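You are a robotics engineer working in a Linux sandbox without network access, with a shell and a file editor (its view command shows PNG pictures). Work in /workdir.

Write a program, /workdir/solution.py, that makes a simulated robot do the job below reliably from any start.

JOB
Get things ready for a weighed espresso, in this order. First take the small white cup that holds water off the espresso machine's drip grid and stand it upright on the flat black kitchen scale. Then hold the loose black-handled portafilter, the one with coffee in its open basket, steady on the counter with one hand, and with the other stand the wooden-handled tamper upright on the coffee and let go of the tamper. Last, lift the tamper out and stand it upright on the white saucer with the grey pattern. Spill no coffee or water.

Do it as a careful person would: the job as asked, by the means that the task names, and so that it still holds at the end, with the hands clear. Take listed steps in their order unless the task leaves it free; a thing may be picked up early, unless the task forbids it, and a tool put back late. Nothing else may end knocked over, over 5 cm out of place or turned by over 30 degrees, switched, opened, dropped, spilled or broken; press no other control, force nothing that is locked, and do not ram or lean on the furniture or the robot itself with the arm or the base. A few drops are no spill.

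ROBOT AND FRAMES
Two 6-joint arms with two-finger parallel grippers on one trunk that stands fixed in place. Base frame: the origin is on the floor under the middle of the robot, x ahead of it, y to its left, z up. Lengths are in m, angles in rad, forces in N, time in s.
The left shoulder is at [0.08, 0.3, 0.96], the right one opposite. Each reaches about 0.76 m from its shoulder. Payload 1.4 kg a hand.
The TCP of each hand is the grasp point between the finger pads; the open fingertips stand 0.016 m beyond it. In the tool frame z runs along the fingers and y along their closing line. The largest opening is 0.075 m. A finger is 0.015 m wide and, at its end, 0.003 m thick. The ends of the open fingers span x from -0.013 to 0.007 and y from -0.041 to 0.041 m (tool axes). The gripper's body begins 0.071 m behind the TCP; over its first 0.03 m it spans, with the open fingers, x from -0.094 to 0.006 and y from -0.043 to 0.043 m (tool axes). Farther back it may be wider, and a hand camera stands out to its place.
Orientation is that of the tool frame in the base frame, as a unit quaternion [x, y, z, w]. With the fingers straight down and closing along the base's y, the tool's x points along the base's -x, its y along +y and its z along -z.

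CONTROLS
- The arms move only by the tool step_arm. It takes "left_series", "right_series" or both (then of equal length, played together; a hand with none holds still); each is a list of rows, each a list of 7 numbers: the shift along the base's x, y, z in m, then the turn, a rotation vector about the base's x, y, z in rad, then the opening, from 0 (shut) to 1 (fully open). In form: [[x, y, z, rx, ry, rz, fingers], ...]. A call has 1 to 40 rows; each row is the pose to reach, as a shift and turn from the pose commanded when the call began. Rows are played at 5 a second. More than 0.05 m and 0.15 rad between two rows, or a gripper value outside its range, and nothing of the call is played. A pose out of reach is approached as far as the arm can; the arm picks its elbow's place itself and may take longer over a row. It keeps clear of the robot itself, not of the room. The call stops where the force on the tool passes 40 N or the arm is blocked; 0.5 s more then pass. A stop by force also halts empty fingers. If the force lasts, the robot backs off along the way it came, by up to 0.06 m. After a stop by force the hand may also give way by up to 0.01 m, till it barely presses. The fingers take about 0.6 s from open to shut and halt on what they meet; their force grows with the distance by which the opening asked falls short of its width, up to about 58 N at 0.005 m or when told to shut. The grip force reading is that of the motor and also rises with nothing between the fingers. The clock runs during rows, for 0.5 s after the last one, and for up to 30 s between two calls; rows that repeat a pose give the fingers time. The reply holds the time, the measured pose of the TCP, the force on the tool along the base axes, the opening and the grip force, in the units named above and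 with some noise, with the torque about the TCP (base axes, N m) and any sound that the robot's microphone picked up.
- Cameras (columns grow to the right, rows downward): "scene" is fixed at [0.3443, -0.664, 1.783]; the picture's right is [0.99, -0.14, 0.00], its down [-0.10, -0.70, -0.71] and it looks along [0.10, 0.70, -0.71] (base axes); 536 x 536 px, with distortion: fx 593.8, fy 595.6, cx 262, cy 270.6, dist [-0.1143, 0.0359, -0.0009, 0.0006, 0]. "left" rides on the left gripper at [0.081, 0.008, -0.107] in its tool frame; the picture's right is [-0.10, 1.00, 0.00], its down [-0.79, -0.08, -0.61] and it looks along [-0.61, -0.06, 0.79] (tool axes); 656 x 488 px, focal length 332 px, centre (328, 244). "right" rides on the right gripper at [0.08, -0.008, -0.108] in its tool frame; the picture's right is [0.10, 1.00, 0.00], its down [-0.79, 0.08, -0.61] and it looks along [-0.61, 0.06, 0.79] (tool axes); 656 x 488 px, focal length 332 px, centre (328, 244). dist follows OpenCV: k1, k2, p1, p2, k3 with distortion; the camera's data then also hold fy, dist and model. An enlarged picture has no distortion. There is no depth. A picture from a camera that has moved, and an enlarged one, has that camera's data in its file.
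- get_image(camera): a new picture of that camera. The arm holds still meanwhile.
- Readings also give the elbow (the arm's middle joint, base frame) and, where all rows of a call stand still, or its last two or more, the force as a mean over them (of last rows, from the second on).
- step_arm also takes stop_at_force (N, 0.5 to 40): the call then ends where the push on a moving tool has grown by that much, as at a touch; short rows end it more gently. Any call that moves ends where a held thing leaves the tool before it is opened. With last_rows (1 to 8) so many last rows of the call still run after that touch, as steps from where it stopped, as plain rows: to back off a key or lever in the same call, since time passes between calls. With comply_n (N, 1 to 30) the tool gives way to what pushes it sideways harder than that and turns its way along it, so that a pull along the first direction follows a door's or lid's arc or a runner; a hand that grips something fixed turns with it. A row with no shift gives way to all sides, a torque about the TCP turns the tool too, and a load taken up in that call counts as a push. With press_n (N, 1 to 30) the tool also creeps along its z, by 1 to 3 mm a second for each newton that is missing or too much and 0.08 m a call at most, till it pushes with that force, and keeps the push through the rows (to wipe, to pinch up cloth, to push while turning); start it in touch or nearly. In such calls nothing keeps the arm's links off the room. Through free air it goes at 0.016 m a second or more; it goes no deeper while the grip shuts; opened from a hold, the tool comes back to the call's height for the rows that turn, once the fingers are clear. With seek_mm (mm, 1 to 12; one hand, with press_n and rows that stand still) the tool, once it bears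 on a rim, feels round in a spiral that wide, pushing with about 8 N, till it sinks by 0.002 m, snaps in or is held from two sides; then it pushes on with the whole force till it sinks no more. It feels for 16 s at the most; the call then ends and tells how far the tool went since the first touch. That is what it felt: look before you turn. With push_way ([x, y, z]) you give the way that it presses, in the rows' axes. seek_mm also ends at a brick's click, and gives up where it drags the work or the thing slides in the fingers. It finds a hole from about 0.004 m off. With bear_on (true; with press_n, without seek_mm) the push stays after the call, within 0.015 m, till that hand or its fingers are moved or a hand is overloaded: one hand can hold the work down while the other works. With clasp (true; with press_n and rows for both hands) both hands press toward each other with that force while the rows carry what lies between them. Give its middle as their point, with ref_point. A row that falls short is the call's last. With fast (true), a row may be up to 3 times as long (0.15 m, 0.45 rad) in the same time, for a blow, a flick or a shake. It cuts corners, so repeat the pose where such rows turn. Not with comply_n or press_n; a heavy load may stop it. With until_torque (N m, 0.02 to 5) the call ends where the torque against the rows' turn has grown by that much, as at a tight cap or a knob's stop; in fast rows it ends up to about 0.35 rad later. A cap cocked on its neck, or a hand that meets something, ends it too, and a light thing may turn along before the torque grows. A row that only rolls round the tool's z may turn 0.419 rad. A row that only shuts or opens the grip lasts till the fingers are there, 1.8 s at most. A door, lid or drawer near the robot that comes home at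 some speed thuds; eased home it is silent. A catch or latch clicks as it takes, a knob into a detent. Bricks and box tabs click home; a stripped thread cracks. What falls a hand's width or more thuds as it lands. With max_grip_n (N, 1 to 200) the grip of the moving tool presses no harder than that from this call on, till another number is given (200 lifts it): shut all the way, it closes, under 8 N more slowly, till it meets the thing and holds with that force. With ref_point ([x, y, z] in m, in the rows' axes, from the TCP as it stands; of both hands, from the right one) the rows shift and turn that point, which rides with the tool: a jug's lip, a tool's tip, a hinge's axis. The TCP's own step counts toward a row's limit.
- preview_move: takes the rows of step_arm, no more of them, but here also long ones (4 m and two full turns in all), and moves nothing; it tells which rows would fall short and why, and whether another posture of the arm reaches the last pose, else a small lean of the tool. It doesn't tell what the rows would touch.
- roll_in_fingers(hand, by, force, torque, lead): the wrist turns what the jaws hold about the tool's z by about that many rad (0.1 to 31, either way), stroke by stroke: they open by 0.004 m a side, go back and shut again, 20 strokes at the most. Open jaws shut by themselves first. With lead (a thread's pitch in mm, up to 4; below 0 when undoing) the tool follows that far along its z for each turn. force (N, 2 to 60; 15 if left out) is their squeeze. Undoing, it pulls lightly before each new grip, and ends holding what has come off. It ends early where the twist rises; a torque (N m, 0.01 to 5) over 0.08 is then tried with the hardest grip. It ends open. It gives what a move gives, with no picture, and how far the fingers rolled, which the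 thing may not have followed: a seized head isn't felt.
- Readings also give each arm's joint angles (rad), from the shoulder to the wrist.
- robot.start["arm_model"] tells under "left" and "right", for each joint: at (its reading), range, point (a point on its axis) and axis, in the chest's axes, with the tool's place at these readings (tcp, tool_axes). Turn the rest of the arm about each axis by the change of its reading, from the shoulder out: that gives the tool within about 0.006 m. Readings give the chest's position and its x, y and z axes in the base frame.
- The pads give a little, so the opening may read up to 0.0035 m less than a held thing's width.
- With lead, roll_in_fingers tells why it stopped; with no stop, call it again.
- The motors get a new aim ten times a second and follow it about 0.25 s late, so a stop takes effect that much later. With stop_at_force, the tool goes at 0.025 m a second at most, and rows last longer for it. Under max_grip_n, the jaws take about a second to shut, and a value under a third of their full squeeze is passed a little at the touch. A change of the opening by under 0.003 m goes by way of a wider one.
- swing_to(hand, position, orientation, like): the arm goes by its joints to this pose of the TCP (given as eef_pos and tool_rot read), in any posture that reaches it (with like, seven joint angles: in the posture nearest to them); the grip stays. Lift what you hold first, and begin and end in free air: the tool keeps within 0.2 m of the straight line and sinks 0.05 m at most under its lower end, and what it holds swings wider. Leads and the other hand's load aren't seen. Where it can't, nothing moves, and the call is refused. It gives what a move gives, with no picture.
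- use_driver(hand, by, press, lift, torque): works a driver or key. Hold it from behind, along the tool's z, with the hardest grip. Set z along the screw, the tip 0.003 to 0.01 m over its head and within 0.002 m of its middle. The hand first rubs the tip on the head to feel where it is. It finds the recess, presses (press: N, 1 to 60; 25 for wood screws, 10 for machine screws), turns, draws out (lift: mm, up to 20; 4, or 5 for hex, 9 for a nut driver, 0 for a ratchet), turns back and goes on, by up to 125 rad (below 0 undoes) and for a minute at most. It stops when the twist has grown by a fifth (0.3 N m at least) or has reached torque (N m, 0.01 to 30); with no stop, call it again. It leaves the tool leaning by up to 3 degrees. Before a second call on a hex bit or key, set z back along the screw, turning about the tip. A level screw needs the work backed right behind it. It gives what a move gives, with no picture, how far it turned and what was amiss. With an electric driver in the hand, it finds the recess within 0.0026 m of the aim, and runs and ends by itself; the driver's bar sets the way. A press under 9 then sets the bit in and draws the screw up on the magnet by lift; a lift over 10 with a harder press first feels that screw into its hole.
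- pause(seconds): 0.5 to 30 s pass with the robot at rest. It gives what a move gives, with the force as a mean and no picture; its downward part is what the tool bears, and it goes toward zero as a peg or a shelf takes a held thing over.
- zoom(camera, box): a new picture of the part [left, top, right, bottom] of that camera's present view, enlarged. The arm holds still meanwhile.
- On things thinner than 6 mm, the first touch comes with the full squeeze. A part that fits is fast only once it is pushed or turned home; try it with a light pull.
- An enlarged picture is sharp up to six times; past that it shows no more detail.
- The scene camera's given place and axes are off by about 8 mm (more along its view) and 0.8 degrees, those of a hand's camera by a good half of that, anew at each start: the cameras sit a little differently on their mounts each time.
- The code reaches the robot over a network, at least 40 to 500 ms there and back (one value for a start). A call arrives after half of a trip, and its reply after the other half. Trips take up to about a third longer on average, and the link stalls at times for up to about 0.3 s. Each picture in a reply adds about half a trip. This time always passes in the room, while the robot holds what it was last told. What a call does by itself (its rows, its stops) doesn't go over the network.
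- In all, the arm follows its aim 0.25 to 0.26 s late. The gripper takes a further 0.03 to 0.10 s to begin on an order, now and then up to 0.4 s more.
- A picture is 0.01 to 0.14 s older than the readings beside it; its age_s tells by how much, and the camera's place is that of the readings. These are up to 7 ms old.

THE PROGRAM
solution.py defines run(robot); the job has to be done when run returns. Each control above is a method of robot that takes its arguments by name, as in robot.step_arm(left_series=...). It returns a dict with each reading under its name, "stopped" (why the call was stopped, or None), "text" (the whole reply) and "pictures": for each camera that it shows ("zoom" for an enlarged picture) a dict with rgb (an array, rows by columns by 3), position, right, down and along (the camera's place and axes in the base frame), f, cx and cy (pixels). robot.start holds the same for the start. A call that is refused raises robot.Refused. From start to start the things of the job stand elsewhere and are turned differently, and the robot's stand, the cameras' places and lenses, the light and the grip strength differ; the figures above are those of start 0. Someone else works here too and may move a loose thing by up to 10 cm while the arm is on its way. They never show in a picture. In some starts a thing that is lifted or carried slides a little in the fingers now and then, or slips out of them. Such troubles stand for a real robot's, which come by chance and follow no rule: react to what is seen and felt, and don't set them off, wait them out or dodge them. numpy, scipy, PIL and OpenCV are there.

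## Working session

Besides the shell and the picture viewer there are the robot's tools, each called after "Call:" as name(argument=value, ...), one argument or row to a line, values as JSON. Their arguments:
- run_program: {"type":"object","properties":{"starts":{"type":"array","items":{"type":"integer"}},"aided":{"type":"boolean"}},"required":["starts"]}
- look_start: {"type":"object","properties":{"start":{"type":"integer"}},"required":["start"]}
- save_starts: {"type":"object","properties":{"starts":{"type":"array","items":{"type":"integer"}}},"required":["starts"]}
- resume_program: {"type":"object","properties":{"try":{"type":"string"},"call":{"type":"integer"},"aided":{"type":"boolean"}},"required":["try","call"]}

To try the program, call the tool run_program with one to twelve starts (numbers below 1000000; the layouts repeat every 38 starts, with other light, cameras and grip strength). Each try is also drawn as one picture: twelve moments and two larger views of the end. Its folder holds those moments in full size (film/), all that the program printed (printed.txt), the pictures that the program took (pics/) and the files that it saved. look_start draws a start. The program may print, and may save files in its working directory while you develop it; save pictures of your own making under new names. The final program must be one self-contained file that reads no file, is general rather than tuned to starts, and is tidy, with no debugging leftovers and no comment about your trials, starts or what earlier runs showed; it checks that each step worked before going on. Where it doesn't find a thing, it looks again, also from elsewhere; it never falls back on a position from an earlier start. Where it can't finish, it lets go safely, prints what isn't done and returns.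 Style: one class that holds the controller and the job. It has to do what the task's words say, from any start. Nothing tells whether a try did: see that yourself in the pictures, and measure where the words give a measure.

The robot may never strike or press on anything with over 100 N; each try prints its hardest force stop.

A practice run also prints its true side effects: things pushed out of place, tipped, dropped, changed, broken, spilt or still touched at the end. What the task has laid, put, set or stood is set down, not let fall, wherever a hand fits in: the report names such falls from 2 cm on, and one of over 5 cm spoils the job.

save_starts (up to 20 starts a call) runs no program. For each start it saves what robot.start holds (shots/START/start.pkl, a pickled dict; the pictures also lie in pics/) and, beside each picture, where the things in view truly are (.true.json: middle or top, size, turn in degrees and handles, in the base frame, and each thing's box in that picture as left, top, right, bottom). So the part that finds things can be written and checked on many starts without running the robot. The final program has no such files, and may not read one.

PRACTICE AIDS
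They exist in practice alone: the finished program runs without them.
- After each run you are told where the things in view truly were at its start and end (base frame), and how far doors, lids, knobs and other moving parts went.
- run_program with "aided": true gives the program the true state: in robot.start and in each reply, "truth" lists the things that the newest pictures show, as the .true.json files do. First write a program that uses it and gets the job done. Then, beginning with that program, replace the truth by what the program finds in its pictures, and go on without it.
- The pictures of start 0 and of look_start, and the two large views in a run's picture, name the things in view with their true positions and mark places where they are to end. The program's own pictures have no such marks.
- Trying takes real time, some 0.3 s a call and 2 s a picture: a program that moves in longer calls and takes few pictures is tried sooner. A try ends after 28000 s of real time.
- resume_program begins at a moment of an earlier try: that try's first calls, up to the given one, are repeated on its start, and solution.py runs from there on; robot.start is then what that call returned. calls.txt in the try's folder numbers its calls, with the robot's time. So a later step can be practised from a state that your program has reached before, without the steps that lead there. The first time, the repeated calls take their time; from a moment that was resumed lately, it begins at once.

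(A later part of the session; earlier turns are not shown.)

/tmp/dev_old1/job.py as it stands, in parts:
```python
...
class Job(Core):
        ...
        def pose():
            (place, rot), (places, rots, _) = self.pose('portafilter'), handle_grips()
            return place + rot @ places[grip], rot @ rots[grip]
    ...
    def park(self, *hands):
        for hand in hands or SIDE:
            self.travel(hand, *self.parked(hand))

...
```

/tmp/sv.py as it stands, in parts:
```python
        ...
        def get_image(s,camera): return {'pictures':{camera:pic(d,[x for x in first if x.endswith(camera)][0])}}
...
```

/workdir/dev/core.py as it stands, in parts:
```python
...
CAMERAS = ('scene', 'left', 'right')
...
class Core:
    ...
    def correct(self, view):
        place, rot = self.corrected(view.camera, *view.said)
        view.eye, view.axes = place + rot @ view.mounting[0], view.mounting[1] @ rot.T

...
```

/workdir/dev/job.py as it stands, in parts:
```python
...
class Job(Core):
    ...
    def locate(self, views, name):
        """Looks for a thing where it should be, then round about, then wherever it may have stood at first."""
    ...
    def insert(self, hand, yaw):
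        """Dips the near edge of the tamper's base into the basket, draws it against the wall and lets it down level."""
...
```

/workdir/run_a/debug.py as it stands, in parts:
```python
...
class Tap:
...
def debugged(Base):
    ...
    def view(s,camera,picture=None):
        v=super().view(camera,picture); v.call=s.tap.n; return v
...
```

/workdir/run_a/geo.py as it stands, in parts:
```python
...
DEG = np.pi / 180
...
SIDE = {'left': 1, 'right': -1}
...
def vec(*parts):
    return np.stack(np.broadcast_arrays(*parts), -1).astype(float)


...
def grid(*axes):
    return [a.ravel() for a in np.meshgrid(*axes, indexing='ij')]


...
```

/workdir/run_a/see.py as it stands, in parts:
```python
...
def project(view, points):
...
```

```bash
cd /workdir; cat dev/see.py; cat dev/debug.py dev/main_aided.py; cat /tmp/br.sh /tmp/lg.sh
```

```text
from geo import *
from types import SimpleNamespace
import cv2

DARK, WOOD, WHITE = range(3)
BLURS = 7, 3, 1


def bar(tone, *knots):
    """Edge probes (place, axis, radius, tone) on both sides of a tube through knots (x, y, z, radius in mm)."""
    knots, rows = np.array(knots) / 1000, []
    for a, b in zip(knots, knots[1:]):
        count = int(np.clip(norm(b[:3] - a[:3]) / .006, 1, 12))
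        for t in (np.arange(count) + .5) / count:
            at = a + (b - a) * t
            rows += [[*at[:3], *(way * unit(b[:3] - a[:3])), at[3], tone] for way in (1, -1)]
    return np.array(rows)


def hoop(tone, centre, radius, half=(0, 0), count=24):
    """Edge probes round a level circle or rounded rectangle (mm)."""
    half = vec(*half, 0)
    far = heading(np.arange(count) * 2 * np.pi / count) * (half + radius) * 1.42
    core = np.clip(far, -half, half)
    out = unit(far - core)
    return np.c_[(centre + core + out * radius) / 1000, np.cross(Z, out), np.zeros(count), np.full(count, tone)]


def probe_edges(probes, eye):
    out = unit(np.cross(probes[:, 3:6], eye - probes[:, :3]))
    return probes[:, :3] + out * probes[:, 6:7], out


def turned(profile, creases=(), origin=(0, 0, 0), lean=(0, 0, 0)):
    """A turned body: its profile (radius and height in mm), the knots that show as creases, and its axis."""
    section = cv2.fillPoly(np.zeros((700, 320), np.uint8), [np.rint(np.array(profile) * 4 + (0, 300)).astype(np.int32)], 1)
    return SimpleNamespace(knots=np.array(profile) / 1000, creases=creases, section=section, origin=vec(*origin) / 1000, axes=turn(lean))


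def inside(body, points):
    points = (points - body.origin) @ body.axes * 4000
    return body.section[np.clip(points[..., 2] + 300.5, 0, 699).astype(int), np.minimum(norm(points[..., :2]) + .5, 319).astype(int)]


def turned_edges(body, eye, step):
    """Points on the outline and the creases of a turned body, and their outward directions."""
    eye, sides = (eye - body.origin) @ body.axes, np.diff(body.knots, axis=0)
    normals = unit(sides[:, ::-1] * (1, -1))

    def ring(radius, z, angle):
        return vec(radius * np.cos(angle + bearing(eye)), radius * np.sin(angle + bearing(eye)), z)

    points, outs = [], []
    for i, (knot, side, normal) in enumerate(zip(body.knots, sides, normals)):
        graze = (normal @ knot - normal[1] * eye[2]) / (normal[0] * norm(eye[:2]) + 1e-12)
        if abs(graze) < 1 and normal[0] > 0:
            count = round(norm(side) / step)
            along = knot + side * ((np.arange(count) + .5) / count)[:, None]
            for angle in np.arccos(graze), -np.arccos(graze):
                points.append(ring(*along.T, angle))
                outs.append(np.tile(ring(*normal, angle), (count, 1)))
        if i and knot[0]:
            angle = np.linspace(0, 2 * np.pi, int(2 * np.pi * knot[0] / step), endpoint=False)
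            at, before, after = ring(*knot, angle), ring(*normals[i - 1], angle), ring(*normal, angle)
            to_eye = unit(eye - at)
            lit = (before * to_eye).sum(1), (after * to_eye).sum(1)
            keep = (lit[0] * lit[1] < 0) & (normals[i - 1] @ side < 0) | (np.minimum(*lit) > .15) & (i in body.creases)
            points.append(at[keep])
            outs.append(unit(np.cross(ring(1, 0, angle + np.pi / 2), to_eye))[keep])
    return body.origin + np.concatenate(points) @ body.axes.T, np.concatenate(outs) @ body.axes.T


def outline(model, eye, step):
    """The edges of a thing that an eye sees, in the thing's frame."""
    parts = [probe_edges(model.lines, eye)] + [turned_edges(body, eye, step) for body in model.bodies]
    points, outs = map(np.concatenate, zip(*parts))
    rays = points[:, None] + unit(eye - points)[:, None] * np.r_[.002:.07:.0015, .07:.2:.004][:, None]
    seen = np.ones(len(points), bool)
    for body in model.bodies:
        seen &= ~(inside(body, rays + outs[:, None] * 5e-4).any(1) & inside(body, rays - outs[:, None] * 5e-4).any(1))
    return points[seen], outs[seen]


def project(view, points):
    d = (points - view.eye) @ view.axes.T
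    xy = d[..., :2] / np.maximum(d[..., 2:], 1e-3)
    if view.dist.any():
        r2 = np.minimum((xy * xy).sum(-1, keepdims=True), 1.5)
        k1, k2, p1, p2, k3 = view.dist
        xy = xy * (1 + r2 * (k1 + r2 * (k2 + r2 * k3)) + 2 * (xy @ (p2, p1))[..., None]) + r2 * (p2, p1)
    return xy * view.focus + view.centre


def sample(image, pixels):
    flat = pixels.reshape(-1, 2).astype(np.float32)
    rows = np.resize(flat, (len(flat) // 1024 + 1, 1024, 2))
    values = cv2.remap(image, rows, None, cv2.INTER_LINEAR, borderMode=cv2.BORDER_CONSTANT)
    return values.reshape(-1, *image.shape[2:])[:len(flat)].reshape(*pixels.shape[:-1], *image.shape[2:])


def make_view(picture):
    image = cv2.GaussianBlur(picture['rgb'].astype(np.float32), (0, 0), .7)
    log = np.log(image + 8)
    light, warm = log.mean(2), log[..., 0] - log[..., 2]
    free = np.pad(np.ones((light.shape[0] - 6, light.shape[1] - 6), np.float32), 3)
    return SimpleNamespace(eye=np.array(picture['position'], float), image=image, free=free, maps=[], rgb=picture['rgb'],
                           axes=np.array([picture[k] for k in ('right', 'down', 'along')], float),
                           focus=vec(picture['f'], picture.get('fy', picture['f'])),
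                           centre=vec(picture['cx'], picture['cy']) - .5, dist=np.array(picture.get('dist', [0.] * 5)),
                           tones=[-light * .7, warm * 2, light * .7 - warm * 2])


def contrast(view, probes, places, gap):
    """How well the colours on both sides of a thing's edges agree with it, at each place (x, y, z, yaw)."""
    rot = np.swapaxes(turn(places[:, 3:] * Z), 1, 2)
    points = places[:, None, :3] + probes[:, :3] @ rot
    out = unit(np.cross(probes[:, 3:6] @ rot, view.eye - points))
    radius = probes[:, 6:7]
    inner = project(view, points + out * np.where(radius > 0, np.maximum(radius - gap, 0), -gap))
    outer = project(view, points + out * (radius + gap))
    total = 0
    for tone, image in enumerate(view.tones):
        mine = probes[:, 7] == tone
        if mine.any():
            a, b = inner[:, mine], outer[:, mine]
            seen = sample(view.free, a) * sample(view.free, b) > .99
            total = total + (seen * np.clip((sample(image, a) - sample(image, b)) / .4, -1, 1)).sum(1)
    return total / len(probes)


def search(view, probes, centre, span, gap, rng, keep=3):
    """The likeliest few places (x, y, z, yaw) of a thing within span of centre."""
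    grain = vec(gap, gap, gap, gap / norm(probes[:, :2]).max())
    count = int(np.clip(np.prod(np.maximum(span[:3] / gap * 2, 1)), 1500, 16000))
    places = centre + rng.uniform(-1, 1, (count, 4)) * span
    places[0] = centre
    for parents, children, scatter in (80, 50, 1.5), (30, 50, .8), (12, 60, .4), (keep, 0, 0):
        scores = np.concatenate([contrast(view, probes, part, gap) for part in np.array_split(places, len(places) // 2000 + 1)])
        order = np.argsort(-scores)[:2500]
        places, scores, best = places[order], scores[order], []
        while len(places) and len(best) < parents:
            best.append((places[0], scores[0]))
            far = norm(places[:, :3] - places[0, :3]) > gap * (1.5 if children else 6)
            places, scores = places[far], scores[far]
        if not children:
            return best
        places = np.array([place for place, _ in best])[:, None] + rng.normal(0, scatter, (len(best), children, 4)) * grain * (np.arange(children) > 0)[:, None]
        places[:, children // 2:, 3] = centre[3] + rng.uniform(-1, 1, (len(best), children - children // 2)) * span[3]
        places = np.clip(places.reshape(-1, 4), centre - span, centre + span)


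def edge_strength(slope):
    """One figure for a step in colour; a change of hue counts more than one of brightness."""
    return np.sqrt(slope.mean(-1) ** 2 + 4 * slope.var(-1))


def edge_maps(view):
    """For three widths of blur and eight directions: how clearly an edge runs near each pixel."""
    if not view.maps:
        image = cv2.GaussianBlur(view.image, (0, 0), .8)
        dx, dy = (cv2.Sobel(image, -1, *way) / (48 + .4 * image.mean(2, keepdims=True)) for way in ((1, 0), (0, 1)))
        xx, yy, both = edge_strength(dx) ** 2, edge_strength(dy) ** 2, edge_strength(dx + dy) ** 2
        maps = [((c * c * xx + s * s * yy + c * s * (both - xx - yy)) / (xx + yy + 1e-9)) ** 4 * (1 - .04 / (xx + yy + .04))
                for c, s, _ in heading(np.arange(8) * np.pi / 8).astype(np.float32)]
        for blur in BLURS:
            disc = cv2.getStructuringElement(cv2.MORPH_ELLIPSE, (2 * blur + 1,) * 2)
            wide = [cv2.GaussianBlur(cv2.dilate(layer, disc), (0, 0), blur / 2) for layer in maps]
            view.maps.append(np.where(view.free > 0, [layer - .4 * cv2.blur(layer, (41, 41)) for layer in wide], np.float32(.25)))
    return view.maps


def linearise(view, points, outs, centre):
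    """The pixels of edge points, their normals, their weights, and how a small shift and turn moves them along those."""
    pixels = project(view, points)
    across = unit(project(view, points + 1e-4 * outs) - pixels)
    ways = [*np.eye(3), *(np.cross(axis, points - centre) for axis in np.eye(3))]
    slopes = np.stack([((project(view, points + 1e-5 * way) - pixels) * across).sum(1) / 1e-5 for way in ways], 1)
    weights = (abs(across @ across.T) > .92).sum(1) ** -.5
    return pixels, across, weights / weights.sum(), slopes


def align(view, points, outs, centre, cov, rng, keep=3):
    """The best few shifts and turns about a centre, as likely as cov tells, that lay edge points on the picture's edges."""
    some = rng.permutation(len(points))[:120]
    points = points[some]
    _, across, weights, slopes = linearise(view, points, outs[some], centre)
    kinds, stiffness = np.rint(bearing(across) * 8 / np.pi).astype(int) % 8, np.linalg.inv(cov)
    trials = rng.multivariate_normal(np.zeros(6), cov, 3000) * rng.uniform(.3, 1.6, (3000, 1))
    for maps, blur, parents in zip(edge_maps(view), BLURS, (40, 16, keep)):
        near = np.linalg.inv(stiffness + slopes.T * weights @ slopes * 6 / blur ** 2)
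        for last in False, True:
            pixels = project(view, points + trials[:, None, :3] + np.cross(trials[:, None, 3:], points - centre))
            u, v = np.moveaxis(np.clip(pixels + .5, 0, np.array(maps.shape[:0:-1]) - 1).astype(int), -1, 0)
            order = np.argsort(.004 * (trials @ stiffness * trials).sum(1) - maps[kinds, v, u] @ weights)
            trials, best = trials[order[:600]], []
            while len(trials) and len(best) < parents:
                best.append(trials[0])
                trials = trials[((trials - trials[0]) @ slopes.T) ** 2 @ weights > max(blur, 2) ** 2 / 2]
            trials = (np.array(best)[:, None] + rng.multivariate_normal(np.zeros(6), near, (len(best), 30)) * (np.arange(30) > 0)[:, None]).reshape(-1, 6)
    return best


def fit(view, edges, place, rot, spread):
    """Lays a model exactly on the edges near it. edges(place, rot) gives its points, their outward directions and the share in sight."""
    moved = np.zeros(6)
    for _ in range(3):
        points, outs, share = edges(place, rot)
        if len(points) < 15:
            return None
        pixels, across, weights, slopes = linearise(view, points, outs, place)
        line = pixels[:, None] + np.arange(-5, 6)[:, None] * across[:, None]
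        colour = sum(sample(view.image, line + k * across[:, None, ::-1] * (1, -1)) for k in (-2.4, -1.2, 0, 1.2, 2.4)) / 5
        strength = edge_strength((colour[:, :-2] - colour[:, 2:]) / (12 + .1 * colour[:, 1:-1].mean(-1, keepdims=True)))
        peaks = (strength[:, 1:-1] >= strength[:, :-2]) & (strength[:, 1:-1] > strength[:, 2:])
        rows, at = np.arange(len(points)), (np.sqrt(strength[:, 1:-1]) * peaks * np.exp(-np.arange(-3, 4) ** 2 / 12)).argmax(1)
        a, b, c = (strength[rows, at + k] for k in range(3))
        offsets = at - 3 + np.clip(.5 * (a - c) / np.minimum(a - 2 * b + c, -1e-6), -.5, .5)
        trust, step = peaks[rows, at] * b ** 2 / (b ** 2 + .06), np.zeros(6)
        slack = .7 + .00025 * view.focus[0] / norm(points - view.eye)
        for _ in range(5):
            weighed = slopes.T * trust / (slack ** 2 + (offsets - slopes @ step) ** 2) / 5
            step = np.linalg.solve(weighed @ slopes + np.diag(spread ** -2.), weighed @ offsets - moved / spread ** 2)
        moved, place, rot = moved + step, place + step[:3], turn(step[3:]) @ rot
    good = (trust > .3) & (abs(offsets - slopes @ step) < slack)
    return SimpleNamespace(place=place, rot=rot, quality=good @ weights, share=share,
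                           cov=np.linalg.inv(weighed @ slopes + np.diag(vec(.1, .1, .1, 1, 1, 1) ** -2)),
                           dbg=(pixels + across * (slopes @ step)[:, None], good, offsets - slopes @ step, points, across))
"Logging wrapper for development."
import pickle, time, os, traceback
from core import *
np.set_printoptions(precision=4,suppress=True,linewidth=200)
class Tap:
    def __init__(s,robot,owner): s.r=robot; s.start=robot.start; s.Refused=robot.Refused; s.o=owner; s.T={}; s.n=0; s.moves=[(None,{k:v for k,v in robot.start.items() if k not in('pictures','text','truth')})]; s.take(robot.start)
    def take(s,r):
        for t in r.get('truth') or []:
            if t['name'] in('portafilter','espresso cup') and t['centre'][2]>1.11+.15*(t['name'][0]=='e'): continue
            s.T[t['name']]=t
        return r
    def __getattr__(s,k):
        def call(**a):
            s.o.checkpoint()
            r=s.take(getattr(s.r,k)(**a)); s.n+=1
            if k=='step_arm':
                s.moves.append((a,{x:v for x,v in r.items() if x not in('pictures','text','truth')}))
                h='left' if 'left_series' in a else 'right'; rows=a[h+'_series']
                ex={x:r[x] for x in r if ' ' in x and 'joint angles' not in x and 'chest' not in x and 'joints allow' not in x and 'mean force' not in x and 'stops so' not in x}
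                s.o.log('   #%d t%.1f %s n%d d'%(s.n,r['time'],h[0],len(rows)),np.round(np.array(rows[-1][:3])*1e3,1),'p',r[h+'_eef_pos'],'F',r[h+'_contact_force'],'w',r[h+'_gripper_width'],r[h+'_grasp_force'],{x:a[x] for x in a if 'series' not in x} or '',r['stopped'] or '',ex or '')
            return r
        return call
def debugged(Base):
  class Dbg(Base):
    def __init__(s,robot):
        s.logf=open('log.txt','w'); s.k=0; s.t0=time.time(); s.tap=Tap(robot,s); os.makedirs('fits',exist_ok=True); s.recs=[]
        super().__init__(s.tap)
        if s.tap.T: s.tap.start_pan=s.tap.T['kitchen scale pan']['top']
    def log(s,*a): print(*a,file=s.logf,flush=True)
    def checkpoint(s):
        d={k:v for k,v in s.__dict__.items() if k not in('logf','tap','recs','robot','ck')}; d['read']={k:v for k,v in d['read'].items() if k not in('pictures','truth')}
        with open('ck.pkl','ab') as f: pickle.dump((s.tap.n,d,s.tap.T,s.tap.__dict__.get('start_pan')),f)
    @classmethod
    def resumed(cls,robot,run,call):
        s=cls.__new__(cls)
        with open(f'/workdir/runs/{run}/ck.pkl','rb') as f:
            while True:
                n,d,T,pan=pickle.load(f)
                if n==call: break
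        s.__dict__.update(d); s.logf=open('log.txt','w'); s.t0=time.time(); s.robot=s.tap=Tap(robot,s); s.tap.T={**T,**s.tap.T}; s.tap.start_pan=pan; s.tap.n=call
        os.makedirs('fits',exist_ok=True); s.recs=[]
        return s
    def true(s,n):
        T=s.tap.T
        try:
            if n=='portafilter': t=T['left portafilter']; return np.array(t['top'])+(0,0,.018),(t['yaw']-90)*DEG
            if n=='cup': t=T['espresso cup']; return np.r_[np.array(t['centre'][:2])-.0105*heading(t['yaw']*DEG)[:2],t['foot_top_z'][0]],t['yaw']*DEG
            if n=='machine': return np.array(s.tap.start_pan)+(.305,-.21,-.018),0
            if n=='tamper' and n in s.belief: return T[n]['centre']-.043*s.pose(n)[1][:,2],0
            t=T[{'scale':'kitchen scale'}.get(n,n)]; return np.r_[t['centre'][:2],t['foot_top_z'][0]],0
        except KeyError: return None,0
    def view(s,camera,picture=None):
        v=super().view(camera,picture); v.call=s.tap.n; return v
    def note(s,v,name,matches,best):
        s.k+=1
        s.log('  see %d (#%d) %s %s'%(s.k,v.call,v.camera,name),' '.join('[q%.2f v%.2f]'%(f.quality,f.share) for f in matches),
              *( ['d',np.round((best.place-s.pose(name)[0])*1e3,1),'r',np.round(rotvec(best.rot@s.pose(name)[1].T)/DEG,1),'sd',np.round(np.sqrt(np.diag(best.cov))[:3]*1e3,1)] if best and name in s.belief else [best.place] if best else []))
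        cv2.imwrite('fits/%03d_%s_%s.jpg'%(s.k,v.camera,name),draw(v,[best])[...,::-1])
        s.recs.append(dict(k=s.k,call=v.call,camera=v.camera,name=name,eye=v.eye,axes=v.axes,focus=v.focus,centre=v.centre,dist=v.dist,rgb=v.rgb,free=v.free>0,true=s.true(name) if s.tap.T else None,
             found=best and (best.place,best.rot,best.quality),prior=s.pose(name) if name in s.belief else None))
    def learn(s,v,name,found):
        super().learn(v,name,found); c=s.corrected(v.camera,*v.said); e=np.r_[c[0]-v.said[0],rotvec(c[1]@v.said[1].T)]; t=s.true(name)[0] if s.tap.T else None
        s.log('     ->',s.pose(name)[0],'' if t is None else 'err %s'%np.round((s.pose(name)[0]-t)*1e3,1),'tilt',np.round(np.cross(Z,s.pose(name)[1][:,2])@s.pose(name)[1]/DEG,1)[:2],'cam b',np.round(e[:3]*1e3,1),'w',np.round(e[3:]/DEG,1))
    def save(s):
        pickle.dump(s.tap.moves,open('moves.pkl','wb'))
        if os.path.exists('/workdir/dev/KEEP'): pickle.dump(s.recs,open('rec.pkl','wb'))
        s.log('real %.0f s, calls %d'%(time.time()-s.t0,s.tap.n))
    def seed(s):
        "the rough places from the truth, for experiments"
        s.tap.start_pan=s.tap.T['kitchen scale pan']['top']
        for n in THINGS:
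            p,y=s.true(n)
            if p is None and n=='cup': p,y=s.true('machine')[0]+(-.0095,.1774,.1),-98*DEG
            s.put(n,p,turn(y*Z),.004)
    def show(s,tag=''):
        s.log('**',tag,*['%s %s y%d t%s'%(t['name'],t['centre'],t['yaw'],t.get('tilt')) for t in s.tap.T.values() if t['name'] in('espresso cup','tamper','portafilter')])
  return Dbg
def draw(view,fits,img=None,zoom=1):
    im=np.ascontiguousarray((255*(view.rgb/255.)**.7).astype(np.uint8)) if img is None else img
    if zoom!=1: im=cv2.resize(im,None,fx=zoom,fy=zoom,interpolation=cv2.INTER_CUBIC)
    for f in fits:
        if f:
            for (a,b),g in zip((f.dbg[0]+.5)*zoom-.5,f.dbg[1]): cv2.circle(im,(int(round(a*8)),int(round(b*8))),7,(0,255,0) if g else (255,0,0),-1,cv2.LINE_AA,3)
    return im
import sys; sys.path.insert(0,'/workdir/dev')
from debug import *
from job import Job
def run(robot):
    b=debugged(Job)(robot)
    try: b.work()
    except Exception: b.log(traceback.format_exc()); print('EXC')
    b.save()
#!/bin/bash
# very brief log
for r in "$@"; do echo "== $r"; /tmp/lg.sh $r | grep -v '^\*\* down\|^hold' | python -c "
import sys,re
prev={}
for l in sys.stdin:
    l=l.strip()
    if l.startswith('**'):
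        it=dict(re.findall(r'(cup|pf|tamper) (\[.*?\] y\S+ t\S+)',l)); ch=[k+' '+v for k,v in it.items() if prev.get(k)!=v]; prev.update(it)
        l=l.split()[1]+' '+' '.join(ch)
    l=re.sub(r'(\d\.\d{3})\d+',r'\1',l).replace('np.float64','').replace('np.int64','').replace(', ',' ').replace('0.','.')
    print(l,end=' | ')
print()"; done
#!/bin/bash
# brief log: lg.sh run [verbose]
f=/workdir/runs/$1*/log.txt
if [ "$2" = v ]; then cat $f | sed 's/ sd \[.*//; s/espresso cup/cup/; s/portafilter/pf/g; s/\[q[0-9.]* v[0-9.]*\] \[q[0-9.]* v[0-9.]*\] \[/[/; s/  */ /g' | cut -c1-170
else grep -v '^   #\|^     ->\|^  see\|^miss\|^take\|^bring' $f | sed 's/espresso cup/cup/; s/portafilter/pf/g; s/  */ /g' | cut -c1-170; fi
```

```bash
cd /workdir/runs; cat /workdir/mont.py; fs=""; for d in 028_start81 029_start143 028_start96 029_start120; do for c in scene left right; do fs="$fs $(ls $d/pics/*_$c.png | grep -v /000 | head -1)"; done; done; echo $fs; python /workdir/mont.py /tmp/mm.png 3 0.75 $fs
```

```text
import sys
from PIL import Image
def mont(files,out,cols=3,scale=1.0):
    ims=[Image.open(f).convert('RGB') if isinstance(f,str) else Image.fromarray(f) for f in files]
    w=int(max(i.width for i in ims)*scale); h=int(max(i.height for i in ims)*scale)
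    rows=(len(ims)+cols-1)//cols
    W=Image.new('RGB',(w*cols,h*rows))
    for k,im in enumerate(ims):
        if scale!=1: im=im.resize((int(im.width*scale),int(im.height*scale)),Image.LANCZOS)
        W.paste(im,(k%cols*w,k//cols*h))
    W.save(out)
if __name__=='__main__':
    mont(sys.argv[4:],sys.argv[1],int(sys.argv[2]),float(sys.argv[3]))
028_start81/pics/004_scene.png 028_start81/pics/005_left.png 028_start81/pics/006_right.png 029_start143/pics/004_scene.png 029_start143/pics/005_left.png 029_start143/pics/006_right.png 028_start96/pics/004_scene.png 028_start96/pics/005_left.png 028_start96/pics/006_right.png 029_start120/pics/004_scene.png 029_start120/pics/005_left.png 029_start120/pics/006_right.png
```

View /tmp/mm.png

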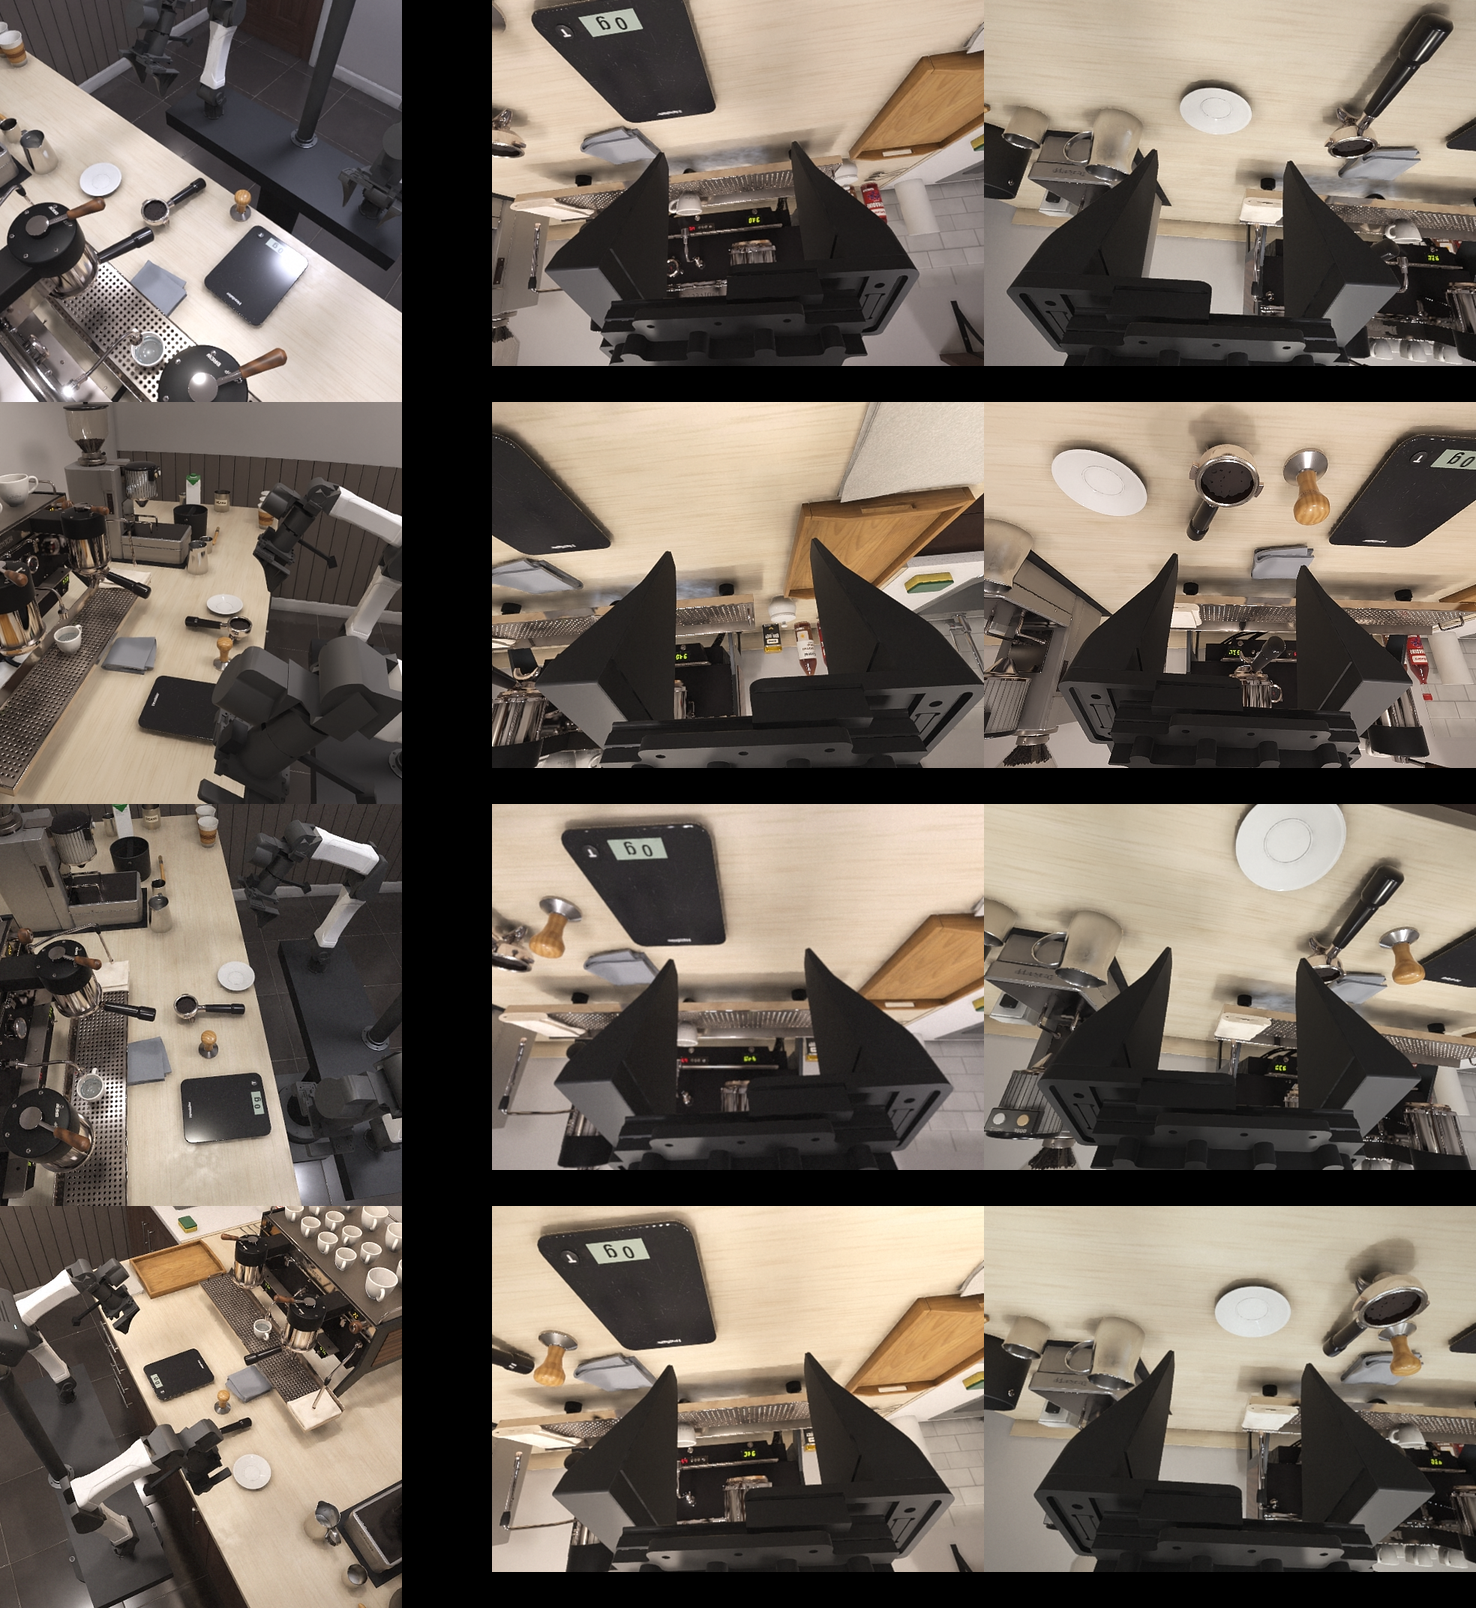

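```bash
cd /workdir; cat dev/geo.py; cp dev/*.py run_a/; cat > solution.py <<'EOF'
import sys; sys.path.insert(0,'/workdir/run_a')
from debug import *
from job import *
def run(robot):
    b=debugged(Job)(robot); rec=[]
    try:
        for k,(o,p) in enumerate([(0,60),(0,30),(-.45,30)]):
            for h in SIDE: b.park(h,o,p*DEG)
            pics={c:b.robot.get_image(camera=c)['pictures'][c] for c in CAMERAS}
            if k==0:
                views=[b.view(c,pics[c]) for c in CAMERAS]
                for n in THINGS:
                    if n!='cup': b.locate(views,n)
                v=views[0]; b.correct(v)
                px=project(v,b.pose('machine')[0]+vec(*grid((-.08,.06),(-.1,.5),(.1,.16))))
                lo,hi=px.min(0).clip(0,535),px.max(0).clip(0,535)
                try: pics['zoom']=b.robot.zoom(camera='scene',box=[int(x) for x in (*lo,*hi)])['pictures']['zoom']
                except Exception as e: print(e)
            d={k:v for k,v in b.__dict__.items() if k not in('logf','tap','recs','robot','ck')}; d['read']={k:v for k,v in d['read'].items() if k not in('pictures','truth')}
            rec.append(pickle.loads(pickle.dumps((d,pics))))
    except Exception: print(traceback.format_exc())
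    pickle.dump(rec,open('look.pkl','wb'))
EOF
```

```text
import numpy as np
from scipy.spatial.transform import Rotation

X, Y, Z = np.eye(3)
DEG = np.pi / 180

# The arms: link lengths, joint ranges, and each joint's stiffness and give under its friction.
SIDE = {'left': 1, 'right': -1}
OTHER = {'left': 'right', 'right': 'left'}
UPPER, FORE, ELBOW_BEND, WRIST, TOOL, TOOL_OFFSET = .264, .2523, .2404, .074, .1663, .044
LOW = np.array([-2.583, -1.536, .035, -1.536, .035, -2.06])
HIGH = np.array([3.019, 2.06, 3.054, 1.536, 3.107, 2.06])
PLAY = np.array([.004, .009, .0085, .0085, .005, .005])
STIFFNESS = np.array([80, 80, 80, 10, 10, 10])
OPENING = .075

# Balls that cover the hand: x, y, z in the tool frame and radius. The finger's y counts from its pad.
FINGER_BALLS = np.array([(1, 2, 10, 6), (-3, 2, 0, 9), (-8, 4, -13, 13), (-4, 8, -30, 13), (-24, 8, -30, 14),
                         (-7, 12, -55, 16), (-35, 12, -55, 16), (-60, 12, -62, 16), (-82, 12, -65, 13)]) / 1000
HAND_BALLS = np.array([(x, y, -82, 18) for x in (-12, -44, -78) for y in (-28, 0, 28)]
                      + [(-44, 0, z, 32) for z in (-110, -135, -160, -185)]
                      + [(x, 0, -124, 9) for x in (0, 18, 36, 54)] + [(84, 0, -111, 14)]) / 1000
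FINGERS = 2 * len(FINGER_BALLS)


def norm(v):
    return np.linalg.norm(v, axis=-1)


def unit(v):
    return v / np.maximum(norm(v), 1e-12)[..., None]


def vec(*parts):
    return np.stack(np.broadcast_arrays(*parts), -1).astype(float)


def heading(yaw):
    return vec(np.cos(yaw), np.sin(yaw), 0)


def turn(rotvec):
    rotvec = np.asarray(rotvec, float)
    return Rotation.from_rotvec(rotvec.reshape(-1, 3)).as_matrix().reshape(*rotvec.shape, 3)


def bearing(v):
    return np.arctan2(v[..., 1], v[..., 0])


def rotvec(rot):
    return Rotation.from_matrix(rot).as_rotvec()


def apply(rot, v):
    return np.einsum('...ij,...j->...i', rot, v)


def grid(*axes):
    return [a.ravel() for a in np.meshgrid(*axes, indexing='ij')]


def aim(yaw, pitch):
    """The tool's axes with the fingers pitched below the level, closing level, and the camera underneath."""
    yaw, pitch = np.broadcast_arrays(yaw, pitch)
    z = heading(yaw) * np.cos(pitch)[..., None] - Z * np.sin(pitch)[..., None]
    y = heading(yaw + np.pi / 2)
    return np.stack([np.cross(y, z), y, z], -1)


def shoulder(hand):
    return vec(.06, .3 * SIDE[hand], .96)


def forward(hand, q):
    """The TCP, the tool's axes and the joints' centres for joint angles q."""
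    side, q = SIDE[hand], np.moveaxis(np.asarray(q), -1, 0)
    out = heading(-side * q[0])

    def link(angle):
        return out * np.sin(angle)[..., None] + Z * np.cos(angle)[..., None]

    slope = q[1] + q[2] + q[3]
    root = shoulder(hand) + .02 * out
    elbow = root + UPPER * link(q[1])
    wrist = elbow + FORE * link(q[1] + q[2] - ELBOW_BEND)
    neck = wrist + WRIST * link(slope)
    rot = aim(-side * q[0], slope - np.pi / 2) @ turn(vec(side * (np.pi / 2 - q[4]), 0, 0)) @ turn(vec(0, 0, -side * q[5]))
    tcp = neck + apply(rot, vec(TOOL_OFFSET, 0, TOOL))
    return tcp, rot, (root, elbow, wrist - .245 * link(q[1] + q[2]), wrist, neck, link(slope - np.pi / 2))


def inverse(hand, tcp, rot, offsets=0):
    """The joint angles for a pose, less their offsets, and how far the arm keeps from its limits there, as a gap."""
    side = SIDE[hand]
    neck = tcp - apply(rot, vec(TOOL_OFFSET, 0, TOOL)) - shoulder(hand)
    yaw = np.arctan2(neck[..., 1], neck[..., 0])
    slope = (np.arctan2((rot[..., 2] * heading(yaw)).sum(-1), rot[..., 2, 2]) + np.pi / 2) % (2 * np.pi) - np.pi / 2
    out, up = norm(neck[..., :2]) - .02 - WRIST * np.sin(slope), neck[..., 2] - WRIST * np.cos(slope)
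    span = np.hypot(out, up)
    bend = np.arccos(np.clip((span ** 2 - UPPER ** 2 - FORE ** 2) / (2 * UPPER * FORE), -1, 1))
    lift = np.arctan2(out, up) - np.arctan2(FORE * np.sin(bend), UPPER + FORE * np.cos(bend))
    rest = np.swapaxes(aim(yaw, slope - np.pi / 2), -1, -2) @ rot
    q = vec(-side * yaw, lift, bend + ELBOW_BEND, slope - lift - bend - ELBOW_BEND,
            np.pi / 2 - side * np.arctan2(-rest[..., 1, 2], rest[..., 2, 2]),
            -side * np.arctan2(-rest[..., 0, 1], rest[..., 0, 0])) - offsets
    ranges = np.minimum(q - LOW, HIGH - q).min(-1)
    stretch = UPPER + FORE - span + .065 * ((q[..., 2] - ELBOW_BEND) ** 2 - bend ** 2)
    return q, np.min([3 * (stretch - .005), .2 * ranges, norm(neck[..., :2]) - .06, .2 * (1.3 - abs(q[..., 4] - np.pi / 2))], 0)


def jacobian(hand, q):
    """How the TCP shifts and the tool turns with each joint."""
    (tcp, rot, _), (tcps, rots, _) = forward(hand, q), forward(hand, q + 1e-5 * np.eye(6))
    return np.c_[tcps - tcp, rotvec(rots @ rot.T)].T / 1e-5


def sag(hand, q, weight):
    """How far the joints give way under a weight at the TCP."""
    return weight * jacobian(hand, q)[2] / STIFFNESS


def eased(path):
    """A path of joint angles, slowed where the elbow is nearly straight: the hand strays if it is rushed there."""
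    times = np.r_[0, np.cumsum(np.maximum(1, abs(np.diff(1 / np.maximum(path[:, 2] - ELBOW_BEND, .15))) / .08))]
    return np.stack([np.interp(np.linspace(0, times[-1], round(times[-1]) + 1)[1:], times, angles) for angles in path.T], 1)


def balls(hand, q, width):
    """Centres and radii of the balls that cover the fingers, the hand and the arm, in that order."""
    tcp, rot, (root, elbow, heel, wrist, neck, back) = forward(hand, q)
    finger = FINGER_BALLS + (0, width / 2, 0, 0)
    tool = np.r_[finger, finger * (1, -1, 1, 1), HAND_BALLS]
    arm = [(neck + .05 * back, .038), (neck + .07 * back, .038), (wrist, .045), ((wrist + neck) / 2, .042), (elbow, .045)]
    arm += [(heel + (wrist - heel) * t, .038) for t in (0, .2, .4, .6, .8)]
    arm += [(root + (elbow - root) * t, .038) for t in (.3, .55, .8)]
    centres = tcp[..., None, :] + tool[:, :3] @ np.swapaxes(rot, -1, -2)
    return np.concatenate([centres, np.stack([c for c, _ in arm], -2)], -2), np.r_[tool[:, 3], [r for _, r in arm]]


def block(low, high):
    low, high = np.array(low, float), np.array(high, float)
    return (low + high) / 2, np.eye(3), abs(high - low) / 2, 0.


def rod(a, b, radius):
    a, b = np.array(a, float), np.array(b, float)
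    z = unit(b - a)
    x = unit(np.cross(z, (.6, .8, .1)))
    return (a + b) / 2, np.c_[x, np.cross(z, x), z], vec(0, 0, norm(b - a) / 2), radius


def distance(solid, points):
    """The signed distance from a block, a rod or a ball."""
    centre, axes, half, radius = solid
    if half is None:
        return norm(points - centre) - radius
    d = abs((points - centre) @ axes) - half
    side = np.hypot(np.maximum(d[..., 0], 0), np.maximum(d[..., 1], 0)) + np.minimum(np.maximum(d[..., 0], d[..., 1]), 0) - radius
    return np.hypot(np.maximum(side, 0), np.maximum(d[..., 2], 0)) + np.minimum(np.maximum(side, d[..., 2]), 0)
```

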